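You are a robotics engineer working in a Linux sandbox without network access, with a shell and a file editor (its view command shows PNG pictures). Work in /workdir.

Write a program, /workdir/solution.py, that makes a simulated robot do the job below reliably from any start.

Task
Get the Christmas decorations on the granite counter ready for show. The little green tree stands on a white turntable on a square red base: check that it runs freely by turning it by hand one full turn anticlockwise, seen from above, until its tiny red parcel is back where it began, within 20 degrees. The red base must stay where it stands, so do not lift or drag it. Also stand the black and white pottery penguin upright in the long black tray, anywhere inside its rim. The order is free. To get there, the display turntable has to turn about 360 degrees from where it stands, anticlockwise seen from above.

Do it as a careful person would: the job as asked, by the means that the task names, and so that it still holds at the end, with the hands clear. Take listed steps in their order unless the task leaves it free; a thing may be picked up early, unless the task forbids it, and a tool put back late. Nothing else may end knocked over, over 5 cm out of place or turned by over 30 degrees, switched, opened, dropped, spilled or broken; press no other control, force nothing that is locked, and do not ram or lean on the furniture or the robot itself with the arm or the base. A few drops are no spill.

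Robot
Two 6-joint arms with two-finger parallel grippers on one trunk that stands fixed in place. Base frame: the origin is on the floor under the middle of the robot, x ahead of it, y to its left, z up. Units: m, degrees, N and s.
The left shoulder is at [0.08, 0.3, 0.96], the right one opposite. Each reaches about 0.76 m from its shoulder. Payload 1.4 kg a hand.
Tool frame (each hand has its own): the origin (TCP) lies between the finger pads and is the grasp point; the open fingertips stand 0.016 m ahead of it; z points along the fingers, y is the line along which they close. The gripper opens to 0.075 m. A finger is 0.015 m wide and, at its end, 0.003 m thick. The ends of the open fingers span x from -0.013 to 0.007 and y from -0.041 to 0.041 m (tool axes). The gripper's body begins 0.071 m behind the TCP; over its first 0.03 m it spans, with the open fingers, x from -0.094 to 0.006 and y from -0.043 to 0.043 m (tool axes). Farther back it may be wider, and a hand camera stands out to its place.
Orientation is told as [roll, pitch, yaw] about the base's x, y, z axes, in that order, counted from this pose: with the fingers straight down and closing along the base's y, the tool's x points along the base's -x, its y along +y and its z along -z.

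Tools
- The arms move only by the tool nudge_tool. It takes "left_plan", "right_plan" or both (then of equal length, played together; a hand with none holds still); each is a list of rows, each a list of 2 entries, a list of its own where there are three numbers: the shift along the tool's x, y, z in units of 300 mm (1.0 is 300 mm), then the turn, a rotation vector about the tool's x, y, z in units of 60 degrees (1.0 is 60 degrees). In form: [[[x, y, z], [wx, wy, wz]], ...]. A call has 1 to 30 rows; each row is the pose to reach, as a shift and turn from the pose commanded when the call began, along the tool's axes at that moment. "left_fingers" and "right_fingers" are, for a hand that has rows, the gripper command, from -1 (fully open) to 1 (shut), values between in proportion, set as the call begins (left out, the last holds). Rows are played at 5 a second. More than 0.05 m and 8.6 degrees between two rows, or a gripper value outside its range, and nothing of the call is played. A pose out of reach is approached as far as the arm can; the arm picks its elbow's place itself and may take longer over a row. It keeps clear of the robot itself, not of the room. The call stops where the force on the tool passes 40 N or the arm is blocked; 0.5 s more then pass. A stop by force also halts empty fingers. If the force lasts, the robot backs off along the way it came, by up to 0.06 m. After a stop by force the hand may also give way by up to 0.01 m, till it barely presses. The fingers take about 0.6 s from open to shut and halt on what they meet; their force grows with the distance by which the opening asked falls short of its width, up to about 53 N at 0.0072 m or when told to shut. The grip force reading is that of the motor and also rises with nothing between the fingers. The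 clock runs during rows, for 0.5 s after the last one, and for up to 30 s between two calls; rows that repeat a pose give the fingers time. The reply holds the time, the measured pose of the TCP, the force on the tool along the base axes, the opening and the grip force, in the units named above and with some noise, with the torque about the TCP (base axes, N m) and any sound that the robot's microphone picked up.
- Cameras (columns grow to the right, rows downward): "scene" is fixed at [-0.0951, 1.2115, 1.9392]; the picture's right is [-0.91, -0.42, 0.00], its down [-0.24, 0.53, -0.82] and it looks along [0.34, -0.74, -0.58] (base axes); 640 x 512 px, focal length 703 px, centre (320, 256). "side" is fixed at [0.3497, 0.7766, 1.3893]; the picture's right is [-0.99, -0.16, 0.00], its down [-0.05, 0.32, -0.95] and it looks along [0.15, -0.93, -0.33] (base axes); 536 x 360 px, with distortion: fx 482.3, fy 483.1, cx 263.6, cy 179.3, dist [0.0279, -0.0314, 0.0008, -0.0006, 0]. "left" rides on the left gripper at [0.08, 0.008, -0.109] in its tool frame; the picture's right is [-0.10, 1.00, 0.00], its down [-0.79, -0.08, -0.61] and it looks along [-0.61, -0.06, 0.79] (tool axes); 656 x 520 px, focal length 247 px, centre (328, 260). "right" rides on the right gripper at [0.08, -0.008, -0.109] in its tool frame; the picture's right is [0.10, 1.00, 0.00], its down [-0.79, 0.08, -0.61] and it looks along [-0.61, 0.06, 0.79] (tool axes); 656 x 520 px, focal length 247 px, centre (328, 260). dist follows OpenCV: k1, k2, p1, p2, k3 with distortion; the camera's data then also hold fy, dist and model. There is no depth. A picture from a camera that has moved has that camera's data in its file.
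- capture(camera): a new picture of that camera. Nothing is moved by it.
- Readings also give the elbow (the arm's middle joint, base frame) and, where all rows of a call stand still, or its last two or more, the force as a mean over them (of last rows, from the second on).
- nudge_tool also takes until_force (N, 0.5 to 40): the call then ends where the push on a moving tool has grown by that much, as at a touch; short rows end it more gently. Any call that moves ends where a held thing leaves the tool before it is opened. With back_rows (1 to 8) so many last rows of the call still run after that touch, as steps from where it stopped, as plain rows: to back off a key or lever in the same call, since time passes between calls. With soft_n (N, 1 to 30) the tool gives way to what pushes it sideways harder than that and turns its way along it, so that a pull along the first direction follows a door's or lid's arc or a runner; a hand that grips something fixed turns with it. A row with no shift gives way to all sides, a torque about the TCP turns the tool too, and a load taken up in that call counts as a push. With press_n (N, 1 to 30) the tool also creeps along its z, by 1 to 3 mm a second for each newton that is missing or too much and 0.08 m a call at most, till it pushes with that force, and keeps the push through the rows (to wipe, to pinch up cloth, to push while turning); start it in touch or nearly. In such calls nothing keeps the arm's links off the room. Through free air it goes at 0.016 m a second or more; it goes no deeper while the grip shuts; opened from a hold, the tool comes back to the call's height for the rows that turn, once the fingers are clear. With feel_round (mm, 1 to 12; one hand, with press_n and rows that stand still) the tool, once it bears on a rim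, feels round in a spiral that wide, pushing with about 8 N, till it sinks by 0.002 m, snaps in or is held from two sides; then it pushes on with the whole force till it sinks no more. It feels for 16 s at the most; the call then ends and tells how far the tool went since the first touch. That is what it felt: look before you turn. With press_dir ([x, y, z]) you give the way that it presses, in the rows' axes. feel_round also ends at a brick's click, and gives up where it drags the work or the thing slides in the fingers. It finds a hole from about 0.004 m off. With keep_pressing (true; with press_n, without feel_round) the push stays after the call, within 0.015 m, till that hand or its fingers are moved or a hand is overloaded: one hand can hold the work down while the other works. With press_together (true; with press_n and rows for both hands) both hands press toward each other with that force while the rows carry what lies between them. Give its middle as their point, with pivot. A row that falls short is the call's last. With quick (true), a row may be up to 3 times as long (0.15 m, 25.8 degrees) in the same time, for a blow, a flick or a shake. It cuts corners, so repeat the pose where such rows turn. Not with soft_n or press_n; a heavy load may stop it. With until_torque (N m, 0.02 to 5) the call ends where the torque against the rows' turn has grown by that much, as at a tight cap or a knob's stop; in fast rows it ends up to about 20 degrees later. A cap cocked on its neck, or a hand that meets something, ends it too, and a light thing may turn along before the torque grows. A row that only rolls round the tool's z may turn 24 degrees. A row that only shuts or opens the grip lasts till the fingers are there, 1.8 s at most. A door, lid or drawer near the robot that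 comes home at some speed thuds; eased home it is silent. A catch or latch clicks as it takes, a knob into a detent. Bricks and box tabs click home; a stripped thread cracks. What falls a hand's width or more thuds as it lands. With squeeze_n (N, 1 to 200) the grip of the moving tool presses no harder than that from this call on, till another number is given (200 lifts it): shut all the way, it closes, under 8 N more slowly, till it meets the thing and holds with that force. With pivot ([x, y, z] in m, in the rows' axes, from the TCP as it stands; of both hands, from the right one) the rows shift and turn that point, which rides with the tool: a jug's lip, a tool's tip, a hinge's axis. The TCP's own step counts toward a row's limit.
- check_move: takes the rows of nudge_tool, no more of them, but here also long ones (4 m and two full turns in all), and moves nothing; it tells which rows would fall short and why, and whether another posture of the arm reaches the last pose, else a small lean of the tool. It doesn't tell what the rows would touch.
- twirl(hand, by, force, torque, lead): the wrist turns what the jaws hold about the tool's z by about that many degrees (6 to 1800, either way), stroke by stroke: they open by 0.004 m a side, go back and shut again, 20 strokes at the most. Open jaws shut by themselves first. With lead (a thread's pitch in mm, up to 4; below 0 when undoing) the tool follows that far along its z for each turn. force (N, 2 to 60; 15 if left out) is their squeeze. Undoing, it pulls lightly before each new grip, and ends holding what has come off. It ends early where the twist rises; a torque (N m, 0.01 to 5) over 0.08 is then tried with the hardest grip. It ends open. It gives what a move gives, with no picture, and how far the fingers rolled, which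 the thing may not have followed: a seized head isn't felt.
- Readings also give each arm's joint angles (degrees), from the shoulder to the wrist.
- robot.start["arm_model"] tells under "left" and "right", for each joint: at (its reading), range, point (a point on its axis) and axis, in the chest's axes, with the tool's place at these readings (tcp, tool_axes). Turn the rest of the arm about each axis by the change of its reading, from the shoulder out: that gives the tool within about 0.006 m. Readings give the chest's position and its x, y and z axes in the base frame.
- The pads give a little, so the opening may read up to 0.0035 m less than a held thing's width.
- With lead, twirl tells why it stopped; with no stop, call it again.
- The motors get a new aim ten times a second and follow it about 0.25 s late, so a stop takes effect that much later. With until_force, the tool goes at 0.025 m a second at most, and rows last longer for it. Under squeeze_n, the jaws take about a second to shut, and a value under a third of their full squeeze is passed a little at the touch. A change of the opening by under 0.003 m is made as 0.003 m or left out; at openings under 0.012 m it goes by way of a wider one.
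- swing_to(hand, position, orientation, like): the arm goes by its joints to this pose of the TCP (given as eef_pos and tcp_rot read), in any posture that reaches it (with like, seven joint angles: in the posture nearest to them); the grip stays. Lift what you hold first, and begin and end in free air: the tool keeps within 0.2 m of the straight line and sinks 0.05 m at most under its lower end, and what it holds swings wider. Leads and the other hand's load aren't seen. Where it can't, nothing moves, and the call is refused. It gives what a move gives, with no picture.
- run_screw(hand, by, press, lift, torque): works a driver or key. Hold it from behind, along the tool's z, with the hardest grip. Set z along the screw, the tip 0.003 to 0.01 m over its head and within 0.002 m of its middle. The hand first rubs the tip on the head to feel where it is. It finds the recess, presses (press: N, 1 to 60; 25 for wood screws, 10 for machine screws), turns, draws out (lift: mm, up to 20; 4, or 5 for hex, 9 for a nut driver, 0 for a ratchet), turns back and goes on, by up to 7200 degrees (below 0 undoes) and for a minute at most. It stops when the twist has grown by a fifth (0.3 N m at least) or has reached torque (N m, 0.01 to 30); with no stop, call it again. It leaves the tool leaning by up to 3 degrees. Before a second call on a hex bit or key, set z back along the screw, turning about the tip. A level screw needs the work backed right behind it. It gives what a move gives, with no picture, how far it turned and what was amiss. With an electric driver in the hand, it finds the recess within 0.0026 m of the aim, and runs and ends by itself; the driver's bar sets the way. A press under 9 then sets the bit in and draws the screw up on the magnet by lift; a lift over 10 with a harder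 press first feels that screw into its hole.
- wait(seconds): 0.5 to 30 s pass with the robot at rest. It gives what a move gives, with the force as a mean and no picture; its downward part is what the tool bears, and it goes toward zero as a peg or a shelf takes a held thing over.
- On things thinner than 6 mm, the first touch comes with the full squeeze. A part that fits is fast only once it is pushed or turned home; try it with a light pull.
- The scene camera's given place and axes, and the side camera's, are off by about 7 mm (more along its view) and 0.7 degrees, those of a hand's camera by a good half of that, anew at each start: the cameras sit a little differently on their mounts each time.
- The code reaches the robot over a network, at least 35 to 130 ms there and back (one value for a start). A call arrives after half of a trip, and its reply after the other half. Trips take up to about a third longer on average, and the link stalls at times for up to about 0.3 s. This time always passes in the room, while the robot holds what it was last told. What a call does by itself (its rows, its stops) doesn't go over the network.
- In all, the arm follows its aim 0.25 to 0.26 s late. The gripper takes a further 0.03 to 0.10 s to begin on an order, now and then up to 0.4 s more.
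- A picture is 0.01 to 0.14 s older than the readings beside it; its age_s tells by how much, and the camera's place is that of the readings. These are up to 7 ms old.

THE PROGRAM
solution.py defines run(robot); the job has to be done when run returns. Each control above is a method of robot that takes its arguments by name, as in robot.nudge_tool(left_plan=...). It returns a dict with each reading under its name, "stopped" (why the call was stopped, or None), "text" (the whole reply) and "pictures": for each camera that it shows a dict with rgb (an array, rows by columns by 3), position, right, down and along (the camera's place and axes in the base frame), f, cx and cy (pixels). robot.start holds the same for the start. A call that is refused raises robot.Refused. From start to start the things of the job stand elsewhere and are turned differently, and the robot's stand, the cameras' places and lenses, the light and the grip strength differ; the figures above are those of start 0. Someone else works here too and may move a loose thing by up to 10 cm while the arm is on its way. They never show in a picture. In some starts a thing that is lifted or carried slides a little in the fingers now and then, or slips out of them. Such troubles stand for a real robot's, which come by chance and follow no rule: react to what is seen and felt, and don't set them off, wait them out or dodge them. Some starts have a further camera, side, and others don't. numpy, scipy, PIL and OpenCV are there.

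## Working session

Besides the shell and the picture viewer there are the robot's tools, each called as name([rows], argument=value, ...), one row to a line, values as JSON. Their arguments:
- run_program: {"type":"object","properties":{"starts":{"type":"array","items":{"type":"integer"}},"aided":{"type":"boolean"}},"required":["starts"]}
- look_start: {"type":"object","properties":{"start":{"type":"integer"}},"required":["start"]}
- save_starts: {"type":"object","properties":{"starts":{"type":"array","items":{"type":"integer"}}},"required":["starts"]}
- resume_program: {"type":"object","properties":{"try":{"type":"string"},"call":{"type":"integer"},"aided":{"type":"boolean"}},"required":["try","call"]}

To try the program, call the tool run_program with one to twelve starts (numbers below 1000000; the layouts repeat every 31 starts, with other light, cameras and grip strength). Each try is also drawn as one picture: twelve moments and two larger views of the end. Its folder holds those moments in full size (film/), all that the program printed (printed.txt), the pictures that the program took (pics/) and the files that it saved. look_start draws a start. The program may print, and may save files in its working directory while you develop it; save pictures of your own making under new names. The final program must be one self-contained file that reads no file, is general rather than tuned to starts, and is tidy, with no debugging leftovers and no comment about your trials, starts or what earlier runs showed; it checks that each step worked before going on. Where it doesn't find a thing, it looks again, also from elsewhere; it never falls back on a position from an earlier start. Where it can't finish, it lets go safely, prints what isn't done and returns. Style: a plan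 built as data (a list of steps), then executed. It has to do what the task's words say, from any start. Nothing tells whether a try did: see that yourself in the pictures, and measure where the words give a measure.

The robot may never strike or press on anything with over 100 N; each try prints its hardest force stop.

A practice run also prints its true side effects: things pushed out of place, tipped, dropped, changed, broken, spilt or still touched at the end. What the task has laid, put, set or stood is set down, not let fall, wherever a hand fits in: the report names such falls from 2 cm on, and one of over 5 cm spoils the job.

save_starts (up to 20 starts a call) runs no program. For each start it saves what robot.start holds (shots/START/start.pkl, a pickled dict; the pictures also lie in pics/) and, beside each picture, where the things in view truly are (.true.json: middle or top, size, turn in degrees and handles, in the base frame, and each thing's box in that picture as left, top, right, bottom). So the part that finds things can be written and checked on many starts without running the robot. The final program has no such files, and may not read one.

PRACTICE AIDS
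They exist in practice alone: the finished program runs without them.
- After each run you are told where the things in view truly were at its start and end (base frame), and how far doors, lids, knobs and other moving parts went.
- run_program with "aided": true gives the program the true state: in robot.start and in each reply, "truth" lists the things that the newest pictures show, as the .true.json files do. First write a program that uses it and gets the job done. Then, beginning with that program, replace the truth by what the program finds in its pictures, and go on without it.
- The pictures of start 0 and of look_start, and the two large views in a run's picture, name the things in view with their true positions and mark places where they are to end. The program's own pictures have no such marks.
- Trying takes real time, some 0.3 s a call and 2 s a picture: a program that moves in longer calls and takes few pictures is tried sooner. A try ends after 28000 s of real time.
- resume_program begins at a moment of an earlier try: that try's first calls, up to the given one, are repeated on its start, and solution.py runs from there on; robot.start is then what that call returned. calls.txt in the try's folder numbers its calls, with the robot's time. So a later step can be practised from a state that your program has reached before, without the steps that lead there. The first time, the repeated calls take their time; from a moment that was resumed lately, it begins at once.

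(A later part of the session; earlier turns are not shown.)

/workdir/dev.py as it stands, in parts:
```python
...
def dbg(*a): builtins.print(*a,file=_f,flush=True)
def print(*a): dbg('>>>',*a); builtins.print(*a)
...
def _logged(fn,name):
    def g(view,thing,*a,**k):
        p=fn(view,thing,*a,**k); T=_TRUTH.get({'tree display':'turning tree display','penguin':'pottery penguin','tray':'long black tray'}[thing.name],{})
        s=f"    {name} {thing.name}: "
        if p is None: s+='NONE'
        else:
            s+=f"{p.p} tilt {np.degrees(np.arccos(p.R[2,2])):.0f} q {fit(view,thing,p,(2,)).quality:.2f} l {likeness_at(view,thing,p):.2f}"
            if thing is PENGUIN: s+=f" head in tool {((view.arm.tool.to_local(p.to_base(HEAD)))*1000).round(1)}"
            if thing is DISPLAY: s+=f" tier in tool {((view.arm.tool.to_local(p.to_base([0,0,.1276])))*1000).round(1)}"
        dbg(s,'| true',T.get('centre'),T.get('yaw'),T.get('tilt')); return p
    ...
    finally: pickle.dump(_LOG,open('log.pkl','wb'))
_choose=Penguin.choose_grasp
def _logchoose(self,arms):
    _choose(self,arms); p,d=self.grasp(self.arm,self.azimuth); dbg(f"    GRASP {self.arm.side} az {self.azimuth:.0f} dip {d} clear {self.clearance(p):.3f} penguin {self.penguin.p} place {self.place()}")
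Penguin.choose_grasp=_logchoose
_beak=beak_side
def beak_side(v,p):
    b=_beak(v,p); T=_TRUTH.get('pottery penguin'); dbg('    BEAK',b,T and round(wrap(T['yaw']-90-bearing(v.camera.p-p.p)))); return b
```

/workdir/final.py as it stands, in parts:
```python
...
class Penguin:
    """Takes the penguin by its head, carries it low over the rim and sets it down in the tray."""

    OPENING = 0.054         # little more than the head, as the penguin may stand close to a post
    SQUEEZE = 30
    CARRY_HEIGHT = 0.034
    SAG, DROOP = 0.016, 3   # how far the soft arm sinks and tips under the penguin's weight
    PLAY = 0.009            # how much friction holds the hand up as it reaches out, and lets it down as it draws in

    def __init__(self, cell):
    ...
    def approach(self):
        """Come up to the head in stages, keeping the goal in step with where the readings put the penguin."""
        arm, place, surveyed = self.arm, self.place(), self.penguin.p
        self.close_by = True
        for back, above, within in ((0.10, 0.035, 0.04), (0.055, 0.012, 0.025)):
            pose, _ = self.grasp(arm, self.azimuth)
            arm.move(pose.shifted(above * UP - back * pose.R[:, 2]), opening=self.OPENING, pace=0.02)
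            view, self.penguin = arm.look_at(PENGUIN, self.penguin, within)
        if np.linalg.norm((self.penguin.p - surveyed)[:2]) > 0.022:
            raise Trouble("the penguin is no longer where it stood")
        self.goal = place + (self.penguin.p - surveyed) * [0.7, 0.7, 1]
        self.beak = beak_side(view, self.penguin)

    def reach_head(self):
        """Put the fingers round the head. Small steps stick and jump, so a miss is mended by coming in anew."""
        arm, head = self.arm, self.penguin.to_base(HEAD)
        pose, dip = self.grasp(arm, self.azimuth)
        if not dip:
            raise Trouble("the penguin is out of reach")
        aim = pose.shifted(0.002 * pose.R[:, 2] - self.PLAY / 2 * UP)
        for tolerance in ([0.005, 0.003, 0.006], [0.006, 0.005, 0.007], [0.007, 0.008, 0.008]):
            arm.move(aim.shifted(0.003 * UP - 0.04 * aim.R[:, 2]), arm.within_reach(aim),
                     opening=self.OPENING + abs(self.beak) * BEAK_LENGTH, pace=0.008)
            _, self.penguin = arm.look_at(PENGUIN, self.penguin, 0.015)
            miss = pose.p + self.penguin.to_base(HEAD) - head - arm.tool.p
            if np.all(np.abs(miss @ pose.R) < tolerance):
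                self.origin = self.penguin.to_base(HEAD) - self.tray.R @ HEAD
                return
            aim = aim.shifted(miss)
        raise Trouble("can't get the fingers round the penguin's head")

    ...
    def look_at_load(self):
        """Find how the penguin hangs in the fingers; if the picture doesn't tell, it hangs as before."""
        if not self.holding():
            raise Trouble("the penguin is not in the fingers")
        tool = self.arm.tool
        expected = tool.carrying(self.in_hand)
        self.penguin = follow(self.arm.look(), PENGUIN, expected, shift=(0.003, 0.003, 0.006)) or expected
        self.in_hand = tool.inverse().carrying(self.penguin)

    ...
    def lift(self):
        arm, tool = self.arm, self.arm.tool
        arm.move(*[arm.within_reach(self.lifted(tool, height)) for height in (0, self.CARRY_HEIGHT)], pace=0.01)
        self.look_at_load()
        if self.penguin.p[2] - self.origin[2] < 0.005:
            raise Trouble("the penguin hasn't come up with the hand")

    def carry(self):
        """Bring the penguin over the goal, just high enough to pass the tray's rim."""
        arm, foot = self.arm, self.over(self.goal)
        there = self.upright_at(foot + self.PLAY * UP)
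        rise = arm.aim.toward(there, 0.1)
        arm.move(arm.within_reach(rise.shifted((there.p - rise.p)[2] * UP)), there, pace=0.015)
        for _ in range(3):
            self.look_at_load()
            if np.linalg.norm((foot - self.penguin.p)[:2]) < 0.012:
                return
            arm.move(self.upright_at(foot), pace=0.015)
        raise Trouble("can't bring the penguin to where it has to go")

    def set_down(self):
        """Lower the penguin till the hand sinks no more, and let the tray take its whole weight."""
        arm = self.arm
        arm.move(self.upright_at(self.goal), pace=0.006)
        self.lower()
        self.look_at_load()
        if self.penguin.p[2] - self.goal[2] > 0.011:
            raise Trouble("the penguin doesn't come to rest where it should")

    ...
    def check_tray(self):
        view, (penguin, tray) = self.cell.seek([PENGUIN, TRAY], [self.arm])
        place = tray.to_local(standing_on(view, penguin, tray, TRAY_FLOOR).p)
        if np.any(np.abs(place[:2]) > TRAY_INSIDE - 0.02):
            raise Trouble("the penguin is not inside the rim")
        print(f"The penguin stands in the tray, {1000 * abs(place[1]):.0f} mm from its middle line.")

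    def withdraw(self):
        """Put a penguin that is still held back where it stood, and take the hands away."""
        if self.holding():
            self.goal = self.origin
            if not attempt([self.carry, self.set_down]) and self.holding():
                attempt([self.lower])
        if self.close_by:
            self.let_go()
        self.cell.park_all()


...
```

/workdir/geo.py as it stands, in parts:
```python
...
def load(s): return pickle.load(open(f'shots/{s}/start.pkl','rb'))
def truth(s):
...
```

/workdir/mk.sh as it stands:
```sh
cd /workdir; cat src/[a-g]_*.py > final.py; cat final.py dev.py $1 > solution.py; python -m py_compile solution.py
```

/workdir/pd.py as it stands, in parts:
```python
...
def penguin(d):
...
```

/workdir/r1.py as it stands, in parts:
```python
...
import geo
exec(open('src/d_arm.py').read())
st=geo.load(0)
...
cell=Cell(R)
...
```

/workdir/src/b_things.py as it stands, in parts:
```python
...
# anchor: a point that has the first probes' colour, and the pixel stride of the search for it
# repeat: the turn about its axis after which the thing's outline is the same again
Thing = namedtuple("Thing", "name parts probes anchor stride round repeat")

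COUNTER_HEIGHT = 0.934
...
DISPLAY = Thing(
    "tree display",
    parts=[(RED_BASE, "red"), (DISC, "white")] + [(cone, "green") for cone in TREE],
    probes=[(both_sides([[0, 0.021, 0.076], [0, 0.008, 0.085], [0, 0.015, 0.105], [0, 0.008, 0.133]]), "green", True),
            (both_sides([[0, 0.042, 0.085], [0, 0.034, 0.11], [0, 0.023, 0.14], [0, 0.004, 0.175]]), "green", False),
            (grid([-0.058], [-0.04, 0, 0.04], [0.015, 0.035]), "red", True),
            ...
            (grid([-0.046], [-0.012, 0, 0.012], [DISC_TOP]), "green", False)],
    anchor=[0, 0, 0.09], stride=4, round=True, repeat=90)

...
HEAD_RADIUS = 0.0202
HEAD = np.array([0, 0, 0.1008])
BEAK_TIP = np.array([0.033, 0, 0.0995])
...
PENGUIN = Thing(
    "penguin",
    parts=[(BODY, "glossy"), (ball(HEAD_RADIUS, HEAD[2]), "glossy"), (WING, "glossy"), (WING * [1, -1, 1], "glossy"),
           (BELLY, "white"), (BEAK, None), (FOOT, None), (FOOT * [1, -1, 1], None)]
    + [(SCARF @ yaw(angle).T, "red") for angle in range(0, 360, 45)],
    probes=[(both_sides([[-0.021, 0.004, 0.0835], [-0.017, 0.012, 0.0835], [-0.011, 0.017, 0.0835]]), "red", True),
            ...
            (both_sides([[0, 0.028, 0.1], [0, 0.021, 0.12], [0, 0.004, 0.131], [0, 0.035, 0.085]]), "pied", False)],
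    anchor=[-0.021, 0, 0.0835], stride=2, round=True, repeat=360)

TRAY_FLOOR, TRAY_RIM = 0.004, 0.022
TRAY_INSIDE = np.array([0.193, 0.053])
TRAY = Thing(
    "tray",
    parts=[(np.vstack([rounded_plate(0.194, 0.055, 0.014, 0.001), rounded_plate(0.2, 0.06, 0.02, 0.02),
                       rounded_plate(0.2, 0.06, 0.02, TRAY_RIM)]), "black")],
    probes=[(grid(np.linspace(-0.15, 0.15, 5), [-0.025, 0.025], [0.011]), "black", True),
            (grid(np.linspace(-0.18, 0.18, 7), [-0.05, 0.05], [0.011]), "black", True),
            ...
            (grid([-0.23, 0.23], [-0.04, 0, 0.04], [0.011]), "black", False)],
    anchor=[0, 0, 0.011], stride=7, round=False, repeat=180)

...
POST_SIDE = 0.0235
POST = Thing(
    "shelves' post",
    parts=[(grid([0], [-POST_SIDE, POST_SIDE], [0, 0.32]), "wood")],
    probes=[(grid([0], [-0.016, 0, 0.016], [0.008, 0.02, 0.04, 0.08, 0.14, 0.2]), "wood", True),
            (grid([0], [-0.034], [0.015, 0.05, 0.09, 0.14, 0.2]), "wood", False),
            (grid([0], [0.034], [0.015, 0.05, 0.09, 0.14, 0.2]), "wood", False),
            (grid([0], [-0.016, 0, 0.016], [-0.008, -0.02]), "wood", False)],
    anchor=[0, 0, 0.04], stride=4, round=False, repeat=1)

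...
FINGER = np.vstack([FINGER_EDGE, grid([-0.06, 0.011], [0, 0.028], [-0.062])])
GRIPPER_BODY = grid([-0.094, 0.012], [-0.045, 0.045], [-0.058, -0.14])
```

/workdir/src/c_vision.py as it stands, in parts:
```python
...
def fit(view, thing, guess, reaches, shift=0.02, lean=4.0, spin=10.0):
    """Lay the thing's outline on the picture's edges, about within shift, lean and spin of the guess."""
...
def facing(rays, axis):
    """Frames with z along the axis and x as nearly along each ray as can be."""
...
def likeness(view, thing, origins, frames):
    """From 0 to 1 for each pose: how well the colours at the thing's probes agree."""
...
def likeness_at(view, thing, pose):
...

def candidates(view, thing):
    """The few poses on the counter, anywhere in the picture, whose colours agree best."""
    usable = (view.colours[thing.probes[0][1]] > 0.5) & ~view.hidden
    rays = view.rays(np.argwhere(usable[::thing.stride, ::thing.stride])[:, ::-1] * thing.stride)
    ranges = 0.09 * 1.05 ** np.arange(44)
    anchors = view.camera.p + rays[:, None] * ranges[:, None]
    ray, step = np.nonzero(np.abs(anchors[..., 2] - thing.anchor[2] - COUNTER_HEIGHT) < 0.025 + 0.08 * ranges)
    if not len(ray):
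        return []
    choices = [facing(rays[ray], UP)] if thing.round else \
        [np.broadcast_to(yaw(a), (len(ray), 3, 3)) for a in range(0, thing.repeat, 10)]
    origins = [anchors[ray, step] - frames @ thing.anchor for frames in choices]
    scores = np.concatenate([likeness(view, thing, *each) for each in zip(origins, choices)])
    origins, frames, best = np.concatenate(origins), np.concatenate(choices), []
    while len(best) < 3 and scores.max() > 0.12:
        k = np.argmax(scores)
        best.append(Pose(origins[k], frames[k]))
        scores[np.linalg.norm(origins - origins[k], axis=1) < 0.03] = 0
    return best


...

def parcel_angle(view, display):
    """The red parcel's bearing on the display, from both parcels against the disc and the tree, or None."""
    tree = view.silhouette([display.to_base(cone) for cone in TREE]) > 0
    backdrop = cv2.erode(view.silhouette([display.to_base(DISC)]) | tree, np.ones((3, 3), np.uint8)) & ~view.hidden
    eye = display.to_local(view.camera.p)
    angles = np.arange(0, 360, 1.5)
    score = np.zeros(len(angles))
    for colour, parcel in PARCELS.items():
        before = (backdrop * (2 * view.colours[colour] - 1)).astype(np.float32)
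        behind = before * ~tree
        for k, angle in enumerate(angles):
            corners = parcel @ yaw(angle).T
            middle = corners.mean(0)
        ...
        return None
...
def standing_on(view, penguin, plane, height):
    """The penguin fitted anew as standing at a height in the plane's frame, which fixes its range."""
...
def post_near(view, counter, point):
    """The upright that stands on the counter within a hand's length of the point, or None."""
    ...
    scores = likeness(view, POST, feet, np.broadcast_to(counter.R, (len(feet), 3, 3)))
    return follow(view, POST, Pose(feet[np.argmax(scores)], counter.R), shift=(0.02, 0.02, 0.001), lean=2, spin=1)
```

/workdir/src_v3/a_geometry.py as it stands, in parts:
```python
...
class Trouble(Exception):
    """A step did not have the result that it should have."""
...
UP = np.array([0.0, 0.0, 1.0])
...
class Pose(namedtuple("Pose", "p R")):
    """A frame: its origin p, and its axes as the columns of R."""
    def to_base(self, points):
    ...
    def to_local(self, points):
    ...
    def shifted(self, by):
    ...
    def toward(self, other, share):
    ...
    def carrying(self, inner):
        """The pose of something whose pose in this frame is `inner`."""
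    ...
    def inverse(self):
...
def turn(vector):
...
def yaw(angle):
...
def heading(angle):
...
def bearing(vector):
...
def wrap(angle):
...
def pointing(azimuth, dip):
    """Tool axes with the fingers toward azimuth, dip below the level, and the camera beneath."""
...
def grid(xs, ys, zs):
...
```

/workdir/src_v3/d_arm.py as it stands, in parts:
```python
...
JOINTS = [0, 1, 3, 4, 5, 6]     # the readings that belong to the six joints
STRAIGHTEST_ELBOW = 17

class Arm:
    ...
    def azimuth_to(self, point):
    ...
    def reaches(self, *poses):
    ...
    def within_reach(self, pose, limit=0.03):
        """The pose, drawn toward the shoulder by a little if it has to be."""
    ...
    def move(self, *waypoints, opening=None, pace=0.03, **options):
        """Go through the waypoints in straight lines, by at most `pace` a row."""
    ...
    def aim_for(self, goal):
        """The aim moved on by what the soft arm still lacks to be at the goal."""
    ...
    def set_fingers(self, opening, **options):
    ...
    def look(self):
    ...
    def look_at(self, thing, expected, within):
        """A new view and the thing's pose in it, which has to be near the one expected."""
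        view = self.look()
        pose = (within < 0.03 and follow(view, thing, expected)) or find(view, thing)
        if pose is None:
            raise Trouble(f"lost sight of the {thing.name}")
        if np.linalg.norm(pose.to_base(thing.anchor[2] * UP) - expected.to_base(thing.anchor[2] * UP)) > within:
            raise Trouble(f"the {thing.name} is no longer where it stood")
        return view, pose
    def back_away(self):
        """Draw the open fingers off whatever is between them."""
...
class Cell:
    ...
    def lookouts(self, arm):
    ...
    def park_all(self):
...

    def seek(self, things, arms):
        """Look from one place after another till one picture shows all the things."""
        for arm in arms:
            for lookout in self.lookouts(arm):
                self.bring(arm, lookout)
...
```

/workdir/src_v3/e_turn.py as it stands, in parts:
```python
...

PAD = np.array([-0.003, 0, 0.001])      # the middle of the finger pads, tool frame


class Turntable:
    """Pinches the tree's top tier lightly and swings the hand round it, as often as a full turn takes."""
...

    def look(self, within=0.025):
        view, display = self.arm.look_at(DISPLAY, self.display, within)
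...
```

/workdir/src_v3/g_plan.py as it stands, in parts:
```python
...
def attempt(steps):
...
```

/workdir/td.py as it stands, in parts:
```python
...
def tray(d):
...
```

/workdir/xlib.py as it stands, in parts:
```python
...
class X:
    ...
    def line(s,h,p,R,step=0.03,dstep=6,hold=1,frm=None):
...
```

```bash
cd /workdir; python - <<'E'
s=open('src/b_things.py').read()
s=s.replace('''# repeat: the turn about its axis after which the thing's outline is the same again
Thing = namedtuple("Thing", "name parts probes anchor stride round repeat")''','''# repeat: the turn about its axis after which the thing's outline is the same again
# blocks: boxes, by two opposite corners, that the hand has to keep out of
Thing = namedtuple("Thing", "name parts probes anchor stride round repeat blocks")''')
s=s.replace('''    anchor=[0, 0, 0.09], stride=4, round=True, repeat=90)''','''    anchor=[0, 0, 0.09], stride=4, round=True, repeat=90,
    blocks=[([-half, -half, 0], [half, half, top]) for half, top in ((0.072, 0.08), (0.042, 0.12), (0.028, 0.17))])''')
s=s.replace('''    anchor=[-0.021, 0, 0.0835], stride=2, round=True, repeat=360)''','''    anchor=[-0.021, 0, 0.0835], stride=2, round=True, repeat=360, blocks=[])''')
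s=s.replace('''    anchor=[0, 0, 0.011], stride=7, round=False, repeat=180)''','''    anchor=[0, 0, 0.011], stride=7, round=False, repeat=180,
    blocks=[([-1, -1, -1], [1, 1, 0]), ([-0.2, -0.06, 0], [0.2, 0.06, TRAY_FLOOR]),
            ([-0.2, -0.06, 0], [0.2, -0.053, TRAY_RIM]), ([-0.2, 0.053, 0], [0.2, 0.06, TRAY_RIM]),
            ([-0.2, -0.06, 0], [-0.193, 0.06, TRAY_RIM]), ([0.193, -0.06, 0], [0.2, 0.06, TRAY_RIM])])''')
s=s.replace('''    anchor=[0, 0, 0.04], stride=4, round=False, repeat=1)''','''    anchor=[0, 0, 0.04], stride=4, round=False, repeat=360, blocks=[([0, -POST_SIDE, 0], [0.3, POST_SIDE, 0.4])])''')
s=s.replace('''GRIPPER_BODY = grid([-0.094, 0.012], [-0.045, 0.045], [-0.058, -0.14])
''','''GRIPPER_BODY = grid([-0.094, 0.012], [-0.045, 0.045], [-0.058, -0.14])
FINGERTIP = 0.0144
PAD = np.array([-0.003, 0, 0.001])      # the middle of the finger pads

# The hand as balls, each a middle and a radius: one finger of the shut gripper, then body, wrist and camera.
FINGER_BALLS = np.array([[0, 0, 0.012, 0.004], [0, 0, -0.016, 0.007], [-0.015, 0, -0.051, 0.02]])
BODY_BALLS = np.array([[-0.04, 0, -0.09, 0.048], [-0.03, 0, -0.16, 0.05], [-0.03, 0, -0.23, 0.05], [0.08, 0, -0.109, 0.027]])
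''')
open('src/b_things.py','w').write(s)
s=open('src/e_turn.py').read()
s=s.replace('''PAD = np.array([-0.003, 0, 0.001])      # the middle of the finger pads, tool frame


''','')
open('src/e_turn.py','w').write(s)

s=open('src/c_vision.py').read()
a=s.index("def candidates("); b=s.index("def parcel_angle")
s=s[:a]+'''def candidates(view, thing, near, within):
    """The few poses on the counter whose colours agree best."""
    usable = (view.colours[thing.probes[0][1]] > 0.5) & ~view.hidden
    rays = view.rays(np.argwhere(usable[::thing.stride, ::thing.stride])[:, ::-1] * thing.stride)
    ranges = 0.09 * 1.05 ** np.arange(44)
    anchors = view.camera.p + rays[:, None] * ranges[:, None]
    ray, step = np.nonzero((np.abs(anchors[..., 2] - thing.anchor[2] - COUNTER_HEIGHT) < 0.025 + 0.08 * ranges)
                           & (np.linalg.norm((anchors - near)[..., :2], axis=-1) < within + 0.03))
    if not len(ray):
        return []
    choices = [facing(rays[ray], UP)] if thing.round else \\
        [np.broadcast_to(yaw(a), (len(ray), 3, 3)) for a in range(0, thing.repeat, 10)]
    origins = [anchors[ray, step] - frames @ thing.anchor for frames in choices]
    scores = np.concatenate([likeness(view, thing, *each) for each in zip(origins, choices)])
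    origins, frames, best = np.concatenate(origins), np.concatenate(choices), []
    while len(best) < 3 and scores.max() > 0.12:
        k = np.argmax(scores)
        best.append(Pose(origins[k], frames[k]))
        scores[np.linalg.norm(origins - origins[k], axis=1) < 0.03] = 0
    return best


def follow(view, thing, expected, quality=0.3, **leeway):
    """The thing's pose if it is very nearly where it is expected, or None."""
    sighting = fit(view, thing, expected, (9, 6, 4, 3, 2, 2), **leeway)
    return sighting.pose if sighting.quality > quality and likeness_at(view, thing, sighting.pose) > 0.12 else None


def find(view, thing, near=UP, within=np.inf):
    """The thing's pose, sought all over the picture or within a distance of a point, or None."""
    spins = range(0, thing.repeat, 30) if thing.round else [0]
    sightings = [fit(view, thing, Pose(pose.p, pose.R @ yaw(spin)), (10, 7, 5, 3, 2), spin=15)
                 for pose in candidates(view, thing, near, within) for spin in spins]
    sightings = [s for s in sightings if s.quality > 0.4 and likeness_at(view, thing, s.pose) > 0.15]
    if not sightings:
        return None
    return max(sightings, key=lambda s: s.length * s.quality ** 2 * likeness_at(view, thing, s.pose)).pose


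'''+s[b:]
s=s.replace('''    return follow(view, POST, Pose(feet[np.argmax(scores)], counter.R), shift=(0.02, 0.02, 0.001), lean=2, spin=1)''','''    return follow(view, POST, Pose(feet[np.argmax(scores)], counter.R), 0.7, shift=(0.02, 0.02, 0.001), lean=2, spin=1)''')
open('src/c_vision.py','w').write(s)

s=open('src/d_arm.py').read()
s=s.replace("STRAIGHTEST_ELBOW = 17","STRAIGHTEST_ELBOW = 10")
s=s.replace('''        pose = (within < 0.03 and follow(view, thing, expected)) or find(view, thing)
        if pose is None:
            raise Trouble(f"lost sight of the {thing.name}")
        if np.linalg.norm(pose.to_base(thing.anchor[2] * UP) - expected.to_base(thing.anchor[2] * UP)) > within:
''','''        pose = follow(view, thing, expected) if within <= CLOSE else None
        pose = pose or find(view, thing, expected.p, within)
        if pose is None or np.linalg.norm(pose.to_base(thing.anchor[2] * UP) - expected.to_base(thing.anchor[2] * UP)) > within:
''')
s=s.replace('''STRAIGHTEST_ELBOW = 10
''','''STRAIGHTEST_ELBOW = 10
CLOSE = 0.025                   # how far a thing may seem to shift between two looks from close by
''')
open('src/d_arm.py','w').write(s)
s=open('src/e_turn.py').read()
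s=s.replace("def look(self, within=0.025):","def look(self, within=CLOSE):")
open('src/e_turn.py','w').write(s)
E
cat > src/f_penguin.py <<'E'
# ---------------------------------------------------------------- moving the penguin

Grasp = namedtuple("Grasp", "arm azimuth dip short")    # short: by how much the pads stop short of the head's middle


def least_gap(obstacles, middles, radii):
    """The least gap between balls and the blocks of some things, each given with its pose."""
    gaps = []
    for thing, pose in obstacles:
        points = pose.to_local(middles)
        for low, high in thing.blocks:
            outside = np.maximum(np.subtract(low, points), np.subtract(points, high))
            gaps.append((np.linalg.norm(np.maximum(outside, 0), axis=-1) + np.minimum(outside.max(-1), 0) - radii).min())
    return min(gaps)


class Penguin:
    """Takes the penguin by its head, carries it low over the rim and sets it down in the tray."""

    FINGER_GAP = 0.007      # on each side of the head; no more, as the penguin may stand close to a post
    SQUEEZE = 30
    SHUT = 2 * HEAD_RADIUS - 0.004      # fingers that shut no farther can't flick a slipping head away
    CARRY_HEIGHT = TRAY_RIM + 0.012
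    SAG, DROOP = 0.016, 3   # how far the soft arm sinks and tips under the penguin's weight
    PLAY = 0.009            # how much friction holds the hand up as it reaches out, and lets it down as it draws in
    STRETCHES = [(22, 0), (19, 0), (16, 0), (13, 0), (10, 0), (8, 0.002), (6, 0.004), (4, 0.006), (2, 0.008)]

    def __init__(self, cell):
        self.cell = cell
        self.arm = self.grasp = self.opening = None
        self.penguin = self.tray = self.counter = None
        self.neighbours = {}
        self.origin = self.goal = self.in_hand = self.level_hand = None
        self.close_by = False

    # ---- choosing the grasp

    def fingers_round(self, grasp):
        """The tool's pose with the head between the fingers, and how far the beak sticks out toward one of them."""
        R, head = self.counter.R @ pointing(grasp.azimuth, grasp.dip), self.penguin.to_base(HEAD)
        _, aside, ahead = (self.penguin.to_base(BEAK_TIP) - head) @ R
        beak = max(abs(aside) - HEAD_RADIUS, 0) if ahead + grasp.short < FINGERTIP - 0.003 else 0
        return Pose(head - R @ (PAD + [0, -np.sign(aside) * beak / 2, grasp.short]), R), beak

    def opening_for(self, beak):
        return 2 * (HEAD_RADIUS + self.FINGER_GAP) + beak

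    def way_back(self, grasp, distance):
        """The shift from the grasp back up the slope by which the hand comes in."""
        return distance * self.counter.R @ (0.5 * UP - heading(grasp.azimuth))

    def place(self, grasp):
        """Where the way back from the grasp crosses the tray's middle line, but well clear of its ends."""
        start, way = self.tray.to_local(self.penguin.p), self.way_back(grasp, 1) @ self.tray.R
        return self.tray.to_base([np.clip(start[0] - start[1] * way[0] / way[1], -0.11, 0.11), 0, TRAY_FLOOR])

    def gaps(self, grasp):
        """The room that the hand has on its way in and out, and the room that the penguin has."""
        obstacles = [(TRAY, self.tray)] + [(thing, self.counter.carrying(pose)) for thing, pose in self.neighbours.values()]
        pose, beak = self.fingers_round(grasp)
        finger = FINGER_BALLS + [0, self.opening_for(beak) / 2, 0, 0]
        balls = np.vstack([finger, finger * [1, -1, 1, 1], BODY_BALLS])
        across = self.place(grasp) - self.penguin.p
        way_out = [share * across + self.CARRY_HEIGHT * UP for share in np.linspace(0.2, 1, 5)] + [across]
        way_in = [self.way_back(grasp, distance) for distance in np.linspace(0, 0.12, 9)]
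        return (least_gap(obstacles, pose.to_base(balls[:, :3]) + np.array(way_in + way_out)[:, None], balls[:, 3]),
                least_gap(obstacles, self.penguin.p + 0.04 * UP + np.array(way_out), 0.032))

    def grasp_from(self, arm, azimuth):
        """The grasp from that azimuth that stretches the arm least, or None."""
        reachable = None
        for dip, short in reversed(self.STRETCHES):
            grasp = Grasp(arm, azimuth, dip, short)
            pose, _ = self.fingers_round(grasp)
            if not arm.reaches(pose.shifted((0.008 - short) * heading(arm.azimuth_to(pose.p)))):
                break
            reachable = grasp
        return reachable

    def drawback(self, grasp):
        """Grows as a grasp gets tight for room, stretched, slanted or beak first."""
        pose, beak = self.fingers_round(grasp)
        hand_gap, load_gap = self.gaps(grasp)
        return (1500 * max(0.008 - hand_gap, 0) + 100 * max(0.03 - hand_gap, 0) + 700 * max(-load_gap, 0)
                - 0.2 * grasp.dip + 1000 * grasp.short + 20 * np.linalg.norm(pose.p - grasp.arm.pivots[0])
                + 0.05 * abs(grasp.azimuth) + 0.05 * abs(grasp.azimuth - grasp.arm.azimuth_to(pose.p)) + 200 * beak)

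    def choose_grasp(self, arms):
        grasps = [self.grasp_from(arm, azimuth) for arm in arms for azimuth in range(-42, 43, 6)]
        if not any(grasps):
            raise Trouble("the penguin is out of reach")
        self.grasp = min(filter(None, grasps), key=self.drawback)
        self.arm = self.grasp.arm

    def take_in(self, view, penguin, tray):
        """Note where everything stands; a neighbour that this picture doesn't show keeps its place by the tray."""
        self.tray, self.counter = tray, Pose(tray.p, tray.R @ yaw(-bearing(tray.R[:, 0])))
        self.penguin = standing_on(view, penguin, self.counter, 0)
        for thing, pose in ((DISPLAY, find(view, DISPLAY)), (POST, post_near(view, self.counter, self.penguin.p))):
            if pose is not None:
                self.neighbours[thing.name] = thing, self.counter.inverse().carrying(pose)

    # ---- steps

    def survey(self):
        """Look over the counter, then again from closer with the hand that will take the penguin."""
        arms = [self.cell.right, self.cell.left]
        view, poses = self.cell.seek([PENGUIN, TRAY], arms)
        self.take_in(view, *poses)
        self.choose_grasp(arms)
        middle = (self.tray.p + self.place(self.grasp)) / 2
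        azimuth = 0.6 * self.arm.azimuth_to(middle)
        lookout = self.arm.within_reach(Pose(middle - 0.16 * heading(azimuth) + 0.22 * UP, pointing(azimuth, 45)), 0.1)
        view, poses = self.cell.seek([PENGUIN, TRAY], [self.arm], first=[lookout])
        self.take_in(view, *poses)
        self.choose_grasp([self.arm])

    def approach(self):
        """Come up to the head in stages, keeping the goal in step with where the readings put the penguin."""
        arm, place, surveyed = self.arm, self.place(self.grasp), self.penguin.p
        self.close_by = True
        for distance, within in ((0.11, 0.04), (0.055, CLOSE)):
            pose, beak = self.fingers_round(self.grasp)
            self.opening = self.opening_for(beak)
            arm.move(pose.shifted(self.way_back(self.grasp, distance)), opening=self.opening, pace=0.02)
            _, self.penguin = arm.look_at(PENGUIN, self.penguin, within)
        if np.linalg.norm((self.penguin.p - surveyed)[:2]) > 0.025:
            raise Trouble("the penguin is no longer where it stood")
        self.goal = place + (self.penguin.p - surveyed) * [0.7, 0.7, 1]

    def reach_head(self):
        """Put the fingers round the head. Small steps stick and jump, so a miss is mended by coming in anew."""
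        arm = self.arm
        self.grasp = self.grasp_from(arm, self.grasp.azimuth) or self.grasp
        pose, beak = self.fingers_round(self.grasp)
        self.opening = self.opening_for(beak)
        wanted = pose.to_local(self.penguin.to_base(HEAD))
        aim = pose.shifted(0.002 * pose.R[:, 2] - self.PLAY / 2 * UP)
        for tolerance in ([0.005, 0.003, 0.006], [0.006, 0.005, 0.007], [0.007, 0.007, 0.008], [0.007, 0.008, 0.008]):
            arm.move(aim.shifted(self.way_back(self.grasp, 0.04)), arm.within_reach(aim), opening=self.opening, pace=0.008)
            _, self.penguin = arm.look_at(PENGUIN, self.penguin, 0.015)
            head = arm.tool.to_local(self.penguin.to_base(HEAD))
            if np.all(np.abs(head - wanted) < tolerance) and head[2] < FINGERTIP - 0.003:
                self.origin = self.penguin.to_base(HEAD) - self.counter.R @ HEAD
                return
            aim = aim.shifted(arm.tool.R @ (head - wanted))
        raise Trouble("can't get the fingers round the penguin's head")

    def grip(self):
        arm = self.arm
        self.in_hand, self.level_hand = arm.tool.inverse().carrying(self.penguin), arm.tool.R
        arm.set_fingers(self.SHUT, squeeze_n=self.SQUEEZE)
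        self.look_at_load()

    def lift(self):
        """Aim higher by as much as the arm will sink under the load."""
        arm, tool = self.arm, self.arm.tool
        R = tool.R @ turn(np.radians([0, -self.DROOP, 0]))
        arm.move(*[arm.within_reach(Pose(tool.p + (height + self.SAG) * UP + 0.005 * tool.R[:, 2], R), 0.05)
                   for height in (0, self.CARRY_HEIGHT)], pace=0.01)
        self.look_at_load()
        if self.penguin.p[2] - self.origin[2] < 0.005:
            raise Trouble("the penguin hasn't come up with the hand")

    def carry(self):
        """Bring the penguin over the goal, just high enough to pass the tray's rim."""
        arm, foot = self.arm, np.r_[self.goal[:2], self.origin[2] + self.CARRY_HEIGHT]
        there = self.aim_with_foot_at(foot + self.PLAY * UP)
        rise = arm.aim.toward(there, 0.1)
        arm.move(arm.within_reach(rise.shifted((there.p - rise.p)[2] * UP)), there, pace=0.015)
        for _ in range(3):
            self.look_at_load()
            if np.linalg.norm((foot - self.penguin.p)[:2]) < 0.012:
                return
            arm.move(self.aim_with_foot_at(foot), pace=0.015)
        raise Trouble("can't bring the penguin to where it has to go")

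    def set_down(self):
        """Lower the penguin till the hand sinks no more, and let the tray take its whole weight."""
        self.arm.move(self.aim_with_foot_at(self.goal), pace=0.006)
        self.lower()
        self.look_at_load()
        if self.penguin.p[2] - self.goal[2] > 0.011:
            raise Trouble("the penguin doesn't come to rest where it should")

    def let_go(self):
        self.arm.set_fingers(self.opening + 0.01)
        self.in_hand, self.close_by = None, False
        self.arm.back_away()

    def check_tray(self):
        view, (penguin, tray) = self.cell.seek([PENGUIN, TRAY], [self.arm])
        place = tray.to_local(standing_on(view, penguin, tray, TRAY_FLOOR).p)
        if np.any(np.abs(place[:2]) > TRAY_INSIDE - 0.02):
            raise Trouble("the penguin is not inside the rim")
        print(f"The penguin stands in the tray, {1000 * abs(place[1]):.0f} mm from its middle line.")

    def withdraw(self):
        """Put a penguin that is still held back where it stood, and take the hands away."""
        if self.holding():
            self.goal = self.origin
            if not attempt([self.carry, self.set_down]) and self.holding():
                attempt([self.lower])
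        if self.close_by:
            self.let_go()
        self.cell.park_all()

    # ---- the penguin in the hand

    def holding(self):
        return self.in_hand is not None and self.arm.opening > self.SHUT + 0.002

    def look_at_load(self):
        """Find how the penguin hangs in the fingers; if the picture doesn't tell, it hangs as before."""
        if not self.holding():
            raise Trouble("the penguin is not in the fingers")
        tool = self.arm.tool
        expected = tool.carrying(self.in_hand)
        self.penguin = follow(self.arm.look(), PENGUIN, expected, shift=(0.003, 0.003, 0.006), lean=2) or expected
        self.in_hand = tool.inverse().carrying(self.penguin)

    def aim_with_foot_at(self, foot):
        """Where to aim so that the penguin's foot comes there, with the hand turned as when it took hold."""
        return self.arm.aim_for(Pose(foot - self.level_hand @ self.in_hand.p, self.level_hand))

    def lower(self):
        arm, stalls = self.arm, 0
        for _ in range(20):
            height = arm.tool.p[2]
            arm.move(arm.aim.shifted(-0.005 * UP))
            stalls = stalls + 1 if height - arm.tool.p[2] < 0.0015 else 0
            if stalls == 2:
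                break
        arm.move(arm.within_reach(arm.tool))


E
python - <<'E'
s=open('/workdir/src/d_arm.py').read()
s=s.replace('''    def seek(self, things, arms):''','''    def seek(self, things, arms, first=()):''').replace("for lookout in self.lookouts(arm):","for lookout in [*first, *self.lookouts(arm)]:")
open('/workdir/src/d_arm.py','w').write(s)
s=open('/workdir/dev.py').read()
a=s.index("_choose=Penguin.choose_grasp")
s=s[:a]+'''_choose=Penguin.choose_grasp
def _logchoose(self,arms):
    _choose(self,arms); g=self.grasp; P=self.neighbours.get(POST.name)
    dbg(f"    GRASP {self.arm.side} az {g.azimuth:.0f} dip {g.dip} short {g.short} gaps {np.round(self.gaps(g),3)} beak {self.fingers_round(g)[1]:.3f} penguin {self.penguin.p} yaw {bearing(self.penguin.R[:,0])+90:.0f} place {self.place(g)} post",P and (self.counter.carrying(P[1]).p-self.penguin.p).round(3))
Penguin.choose_grasp=_logchoose
'''
s=s.replace("'tray':'long black tray'}[thing.name],{})","'tray':'long black tray'}.get(thing.name),{})")
s=s.replace('''if thing is PENGUIN: s+=f" head in tool''','''if thing is PENGUIN: s+=f" yaw {wrap(bearing(p.R[:,0])+90):.0f} head in tool''')
open('/workdir/dev.py','w').write(s)
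E
cat > r2.py <<'E'
from r1 import *
exec(open('src/f_penguin.py').read())
def scene(s,shift=(0,0)):
    T=geo.truth(s); k='near cupboard left door'
    d=np.array(T[k]['centre'][:2])-[.493,.448] if k in T else np.array(T['left stocking holder']['centre'][:2])-[.245,-.49]
    P=Penguin(cell); at=lambda n,o=0:Pose(np.r_[T[n]['centre'][:2],.934],yaw(T[n]['yaw']+o))
    P.tray=at('long black tray'); P.counter=Pose(P.tray.p,np.eye(3)); P.penguin=at('pottery penguin',-90).shifted(np.r_[shift,0])
    for th,p in((DISPLAY,at('turning tree display')),(POST,Pose(np.r_[d+[.686,-.0675],.934],np.eye(3)))): P.neighbours[th.name]=th,P.counter.inverse().carrying(p)
    return P
def show(P,tag):
    t=time.process_time(); post=P.counter.carrying(P.neighbours[POST.name][1]).p-P.penguin.p
    try: P.choose_grasp([cell.left,cell.right])
    except Trouble: print(tag,P.penguin.p[:2].round(3),'OUT OF REACH'); return
    g=P.grasp; print(tag,P.penguin.p[:2].round(3),'post',post[:2].round(3),g.arm.side,'az',g.azimuth,'dip',g.dip,'short',g.short,'gaps',np.round(P.gaps(g),3),'beak %.3f'%P.fingers_round(g)[1],'place %.2f'%P.tray.to_local(P.place(g))[0],'t %.1f'%(time.process_time()-t))
if __name__=='__main__':
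    for s in range(31): show(scene(s),s)
    show(scene(26,(.047,.047)),'26m'); show(scene(2,(.071,-.007)),'2m'); show(scene(7,(.024,.095)),'7m'); show(scene(16,(-.007,.092)),'16m')
E
python r2.py
```

```text
0 [ 0.682 -0.059] post [ 0.004 -0.109] right az 18 dip 22 short 0 gaps [0.034 0.008] beak 0.000 place 0.03 t 0.5
1 [ 0.648 -0.027] post [ 0.038 -0.041] left az -30 dip 22 short 0 gaps [0.028 0.008] beak 0.000 place -0.07 t 0.5
2 [ 0.675 -0.042] post [ 0.011 -0.075] right az 12 dip 22 short 0 gaps [0.023 0.008] beak 0.000 place -0.04 t 0.5
3 [0.669 0.001] post [ 0.017 -0.118] left az -24 dip 22 short 0 gaps [0.034 0.008] beak 0.000 place -0.07 t 0.5
4 [0.675 0.027] post [ 0.011 -0.094] left az -18 dip 22 short 0 gaps [0.034 0.008] beak 0.000 place -0.10 t 0.6
5 [ 0.683 -0.006] post [ 0.003 -0.062] left az -30 dip 22 short 0 gaps [0.009 0.008] beak 0.005 place -0.11 t 0.6
6 [0.678 0.005] post [ 0.008 -0.073] left az -30 dip 22 short 0 gaps [0.021 0.008] beak 0.001 place -0.11 t 0.5
7 [ 0.727 -0.164] post [ 0.009 -0.054] right az -24 dip 13 short 0 gaps [0.007 0.008] beak 0.000 place -0.11 t 0.5
8 [ 0.686 -0.092] post [ 0.    -0.076] right az 0 dip 22 short 0 gaps [0.021 0.008] beak 0.000 place 0.05 t 0.5
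9 [ 0.686 -0.08 ] post [ 0.    -0.188] right az 0 dip 22 short 0 gaps [0.034 0.008] beak 0.007 place -0.08 t 0.4
10 [ 0.686 -0.007] post [ 0.    -0.061] right az 6 dip 19 short 0 gaps [0.006 0.008] beak 0.000 place -0.04 t 0.5
11 [ 0.673 -0.154] post [ 0.013 -0.114] right az 0 dip 22 short 0 gaps [0.031 0.008] beak 0.011 place -0.09 t 0.4
12 [ 0.685 -0.123] post [ 0.001 -0.145] right az 12 dip 22 short 0 gaps [0.034 0.008] beak 0.000 place -0.07 t 0.4
13 [0.721 0.054] post [ 0.015 -0.172] left az -18 dip 19 short 0 gaps [0.009 0.008] beak 0.000 place 0.11 t 0.6
14 [0.686 0.021] post [ 0.    -0.089] left az -12 dip 22 short 0 gaps [0.031 0.008] beak 0.000 place 0.00 t 0.7
15 [ 0.678 -0.039] post [ 0.008 -0.078] right az 6 dip 22 short 0 gaps [0.025 0.008] beak 0.000 place 0.06 t 0.4
16 [0.668 0.09 ] post [ 0.018 -0.208] left az -12 dip 22 short 0 gaps [0.029 0.008] beak 0.013 place -0.11 t 0.5
17 [ 0.648 -0.118] post [0.038 0.001] right az 6 dip 22 short 0 gaps [0.02  0.008] beak 0.000 place -0.01 t 0.5
18 [ 0.68  -0.033] post [ 0.006 -0.084] right az 6 dip 22 short 0 gaps [0.031 0.008] beak 0.000 place 0.01 t 0.4
19 [ 0.677 -0.034] post [ 0.009 -0.134] right az 0 dip 22 short 0 gaps [0.033 0.008] beak 0.000 place -0.07 t 0.6
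20 [ 0.689 -0.13 ] post [-0.003 -0.138] right az 12 dip 22 short 0 gaps [0.034 0.008] beak 0.000 place -0.05 t 0.4
21 [ 0.729 -0.127] post [ 0.007 -0.091] right az 0 dip 19 short 0 gaps [0.027 0.008] beak 0.000 place -0.03 t 0.4
22 [ 0.668 -0.05 ] post [ 0.018 -0.067] right az 18 dip 22 short 0 gaps [0.017 0.008] beak 0.000 place 0.03 t 0.7
23 [ 0.688 -0.072] post [-0.002 -0.196] right az 18 dip 22 short 0 gaps [0.033 0.008] beak 0.000 place -0.08 t 0.5
24 [ 0.708 -0.114] post [0.028 0.046] right az 36 dip 22 short 0 gaps [0.027 0.008] beak 0.000 place 0.07 t 0.5
25 [ 0.739 -0.152] post [-0.003 -0.066] right az 12 dip 22 short 0 gaps [0.007 0.008] beak 0.000 place 0.02 t 0.6
26 [ 0.738 -0.011] post [-0.002 -0.057] right az 12 dip 8 short 0.002 gaps [0.001 0.006] beak 0.012 place 0.05 t 0.6
27 [0.655 0.019] post [ 0.031 -0.087] left az -24 dip 22 short 0 gaps [0.028 0.008] beak 0.000 place -0.11 t 0.4
28 [0.676 0.068] post [ 0.01  -0.136] left az -18 dip 22 short 0 gaps [0.034 0.008] beak 0.000 place -0.11 t 0.4
29 [ 0.648 -0.06 ] post [ 0.038 -0.008] right az 6 dip 22 short 0 gaps [0.02  0.008] beak 0.000 place -0.01 t 0.4
30 [ 0.67  -0.129] post [0.016 0.062] right az 18 dip 22 short 0 gaps [0.014 0.008] beak 0.000 place 0.09 t 0.3
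26m [0.785 0.036] OUT OF REACH
2m [ 0.746 -0.049] post [-0.06  -0.068] right az 6 dip 8 short 0.002 gaps [-0.008  0.008] beak 0.000 place -0.04 t 0.4
7m [ 0.751 -0.069] post [-0.015 -0.149] right az 6 dip 10 short 0 gaps [0.002 0.008] beak 0.000 place -0.11 t 0.5
16m [0.661 0.182] post [ 0.025 -0.3  ] left az 12 dip 22 short 0 gaps [0.016 0.008] beak 0.011 place -0.11 t 0.5
```

```bash
cd /workdir; cat > x3.py <<'E'


_plan=make_plan
def make_plan(cell): return [_plan(cell)[1]._replace(tries=3)]
E
sh mk.sh x3.py
```

```text
(no output)
```

run_program(starts=[7,16,2,1], aided=true)

```text
start 7: the program ran to its end; ended at 88 s after 40 calls; force stops 0; side effects: none; picture: runs/011_start7/film.png
truly, at the start (base frame, m): display turntable middle [0.6, 0.079, 1.014], turned to 0.0 degrees (shut 0.0, open 360.0); pottery penguin middle [0.727, -0.164, 0.994], turned -98.0 degrees; black tray top [0.6, -0.235, 0.938], turned -90.0 degrees; long black tray middle [0.6, -0.235, 0.945], turned -90.0 degrees; tall cookie tin middle [0.65, 0.325, 1.048], turned -90.0 degrees; turning tree display middle [0.6, 0.08, 0.959], turned -90.0 degrees; left stocking holder middle [0.295, -0.64, 0.893], turned -90.0 degrees; stocking loop middle [0.26, -0.641, 0.844], turned -91.0 degrees; cookie tin lid middle [0.65, 0.325, 1.155], turned -90.0 degrees; large pine cone middle [0.445, -0.685, 1.011], turned -90.0 degrees; near cupboard left door middle [0.543, 0.298, 0.509], turned to 0.0 degrees (shut 0.0, open 88.0); near cupboard right door middle [0.543, -0.22, 0.509], turned to 0.0 degrees (shut 0.0, open 88.0)
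truly, at the end (base frame, m): display turntable middle [0.6, 0.079, 1.014], turned to 0.0 degrees (shut 0.0, open 360.0); pottery penguin middle [0.727, -0.164, 0.994], turned -98.0 degrees; black tray top [0.6, -0.235, 0.938], turned -90.0 degrees; long black tray middle [0.6, -0.235, 0.945], turned -90.0 degrees; turning tree display middle [0.6, 0.08, 0.959], turned -90.0 degrees; tall cookie tin middle [0.65, 0.325, 1.048], turned -90.0 degrees; cookie tin lid middle [0.65, 0.325, 1.155], turned -90.0 degrees; ceramic cottage middle [0.8, 0.047, 1.354], turned -90.0 degrees; near cupboard left door middle [0.543, 0.298, 0.509], turned to 0.0 degrees (shut 0.0, open 88.0)
truly, parts that move: display turntable turns from 0 (shut) to 360 (open) degrees: 0 at the start, 0 to 0 on the way, 0 at the end; near cupboard left door turns from 0 (shut) to 88 (open) degrees: 0 at the start, 0 to 0 on the way, 0 at the end; near cupboard right door turns from 0 (shut) to 88 (open) degrees: 0 at the start, 0 to 0 on the way, 0 at the end
Reach head: the right arm stopped short: it is held back.
Withdraw: the right arm stopped short: it is held back.
Reach head: the right arm stopped short: it is held back.
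Withdraw: the right arm stopped short: it is held back.
Reach head: the right arm stopped short: it is held back.
Withdraw: the right arm stopped short: it is held back.
Not done: stand the penguin in the tray.

start 16: the program ran to its end; ended at 134 s after 68 calls; force stops 0; side effects: penguin figurine tipped; penguin figurine on the floor; penguin figurine was dropped, not set down; picture: runs/011_start16/film.png
truly, at the start (base frame, m): display turntable middle [0.55, 0.271, 1.014], turned to 0.0 degrees (shut 0.0, open 360.0); pottery penguin middle [0.668, 0.09, 0.994], turned -9.0 degrees; black tray top [0.55, -0.043, 0.938], turned -90.0 degrees; left stocking holder middle [0.245, -0.54, 0.893], turned -90.0 degrees; turning tree display middle [0.55, 0.272, 0.959], turned -90.0 degrees; stocking loop middle [0.21, -0.541, 0.844], turned -91.0 degrees; long black tray middle [0.55, -0.043, 0.945], turned -90.0 degrees; tall cookie tin middle [0.6, 0.517, 1.048], turned -90.0 degrees; left christmas stocking middle [0.212, -0.538, 0.558], its own corners [[0.249, -0.442, 0.457], [0.196, -0.58, 0.342], [0.167, -0.652, 0.735], [0.212, -0.538, 0.821]], 20% lying open; near cupboard left door middle [0.493, 0.398, 0.509], turned to 0.0 degrees (shut 0.0, open 88.0)
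truly, at the end (base frame, m): display turntable middle [0.55, 0.271, 1.014], turned to 0.0 degrees (shut 0.0, open 360.0); pottery penguin middle [0.37, 0.568, 0.029], turned -20.0 degrees; black tray top [0.505, -0.046, 0.938], turned -77.0 degrees; turning tree display middle [0.55, 0.272, 0.959], turned -90.0 degrees; long black tray middle [0.505, -0.046, 0.945], turned -77.0 degrees; cookie tin lid middle [0.6, 0.517, 1.155], turned -90.0 degrees; tall cookie tin middle [0.6, 0.517, 1.048], turned -90.0 degrees; left stocking holder middle [0.245, -0.54, 0.893], turned -90.0 degrees; stocking loop middle [0.21, -0.541, 0.844], turned -91.0 degrees; ceramic cottage middle [0.75, 0.147, 1.354], turned -90.0 degrees
truly, parts that move: display turntable turns from 0 (shut) to 360 (open) degrees: 0 at the start, 0 to 0 on the way, 0 at the end; near cupboard left door turns from 0 (shut) to 88 (open) degrees: 0 at the start, 0 to 0 on the way, 0 at the end
Let go: a move was refused: -1.0438340963059067 is not a number from -1 to 1.
Withdraw: a move was refused: -1.0438340963059067 is not a number from -1 to 1.
Survey: can't find the penguin and the tray.
Carry: the left arm stopped short: stopped in row 9 (left hand): the held thing left the tool; the commanded pose is now the measured one.
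Withdraw: a move was refused: -1.0438340963059067 is not a number from -1 to 1.
Survey: can't find the penguin and the tray.
Withdraw: a move was refused: -1.0438340963059067 is not a number from -1 to 1.
Not done: stand the penguin in the tray.

start 2: the program ran to its end; ended at 81 s after 42 calls; force stops 0; side effects: none; picture: runs/011_start2/film.png
truly, at the start (base frame, m): display turntable middle [0.55, 0.202, 1.014], turned to 0.0 degrees (shut 0.0, open 360.0); pottery penguin middle [0.675, -0.042, 0.994], turned -90.0 degrees; black tray top [0.55, -0.112, 0.938], turned -90.0 degrees; left stocking holder middle [0.245, -0.54, 0.893], turned -90.0 degrees; turning tree display middle [0.55, 0.203, 0.959], turned -90.0 degrees; long black tray middle [0.55, -0.112, 0.945], turned -90.0 degrees; tall cookie tin middle [0.6, 0.448, 1.048], turned -90.0 degrees; left christmas stocking middle [0.212, -0.538, 0.558], its own corners [[0.249, -0.442, 0.457], [0.196, -0.58, 0.342], [0.167, -0.652, 0.735], [0.212, -0.538, 0.821]], 20% lying open; cookie tin lid middle [0.6, 0.448, 1.155], turned -90.0 degrees; near cupboard left door middle [0.493, 0.398, 0.509], turned to 0.0 degrees (shut 0.0, open 88.0)
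truly, at the end (base frame, m): display turntable middle [0.55, 0.202, 1.014], turned to 0.0 degrees (shut 0.0, open 360.0); pottery penguin middle [0.545, -0.036, 0.998], turned -80.0 degrees; black tray top [0.549, -0.112, 0.938], turned -90.0 degrees; long black tray middle [0.549, -0.112, 0.945], turned -90.0 degrees; turning tree display middle [0.55, 0.203, 0.959], turned -90.0 degrees; left stocking holder middle [0.245, -0.54, 0.893], turned -90.0 degrees; tall cookie tin middle [0.6, 0.448, 1.048], turned -90.0 degrees; stocking loop middle [0.21, -0.541, 0.844], turned -91.0 degrees; cookie tin lid middle [0.6, 0.448, 1.155], turned -90.0 degrees; near cupboard left door middle [0.493, 0.398, 0.509], turned to 0.0 degrees (shut 0.0, open 88.0)
truly, parts that move: display turntable turns from 0 (shut) to 360 (open) degrees: 0 at the start, 0 to 0 on the way, 0 at the end; near cupboard left door turns from 0 (shut) to 88 (open) degrees: 0 at the start, 0 to 0 on the way, 0 at the end
Approach: the penguin is no longer where it stood.
The penguin stands in the tray, 3 mm from its middle line.

start 1: the program ran to its end; ended at 53 s after 29 calls; force stops 0; side effects: none; picture: runs/011_start1/film.png
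truly, at the start (base frame, m): display turntable middle [0.55, 0.269, 1.014], turned to 0.0 degrees (shut 0.0, open 360.0); pottery penguin middle [0.648, -0.027, 0.994], turned -120.0 degrees; black tray top [0.55, -0.045, 0.938], turned -90.0 degrees; left stocking holder middle [0.245, -0.49, 0.893], turned -90.0 degrees; turning tree display middle [0.55, 0.27, 0.959], turned -90.0 degrees; long black tray middle [0.55, -0.045, 0.945], turned -90.0 degrees; tall cookie tin middle [0.6, 0.515, 1.048], turned -90.0 degrees; left christmas stocking middle [0.212, -0.488, 0.558], its own corners [[0.249, -0.392, 0.457], [0.196, -0.53, 0.342], [0.167, -0.602, 0.735], [0.212, -0.488, 0.821]], 20% lying open; near cupboard left door middle [0.493, 0.448, 0.509], turned to 0.0 degrees (shut 0.0, open 88.0)
truly, at the end (base frame, m): display turntable middle [0.55, 0.269, 1.014], turned to 0.0 degrees (shut 0.0, open 360.0); pottery penguin middle [0.553, -0.035, 0.998], turned -121.0 degrees; black tray top [0.55, -0.045, 0.938], turned -90.0 degrees; turning tree display middle [0.55, 0.27, 0.959], turned -90.0 degrees; left stocking holder middle [0.245, -0.49, 0.893], turned -90.0 degrees; long black tray middle [0.55, -0.045, 0.945], turned -90.0 degrees; tall cookie tin middle [0.6, 0.515, 1.048], turned -90.0 degrees; near cupboard left door middle [0.493, 0.448, 0.509], turned to 0.0 degrees (shut 0.0, open 88.0)
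truly, parts that move: display turntable turns from 0 (shut) to 360 (open) degrees: 0 at the start, 0 to 0 on the way, 0 at the end; near cupboard left door turns from 0 (shut) to 88 (open) degrees: 0 at the start, 0 to 0 on the way, 0 at the end
The penguin stands in the tray, 4 mm from its middle line.
```

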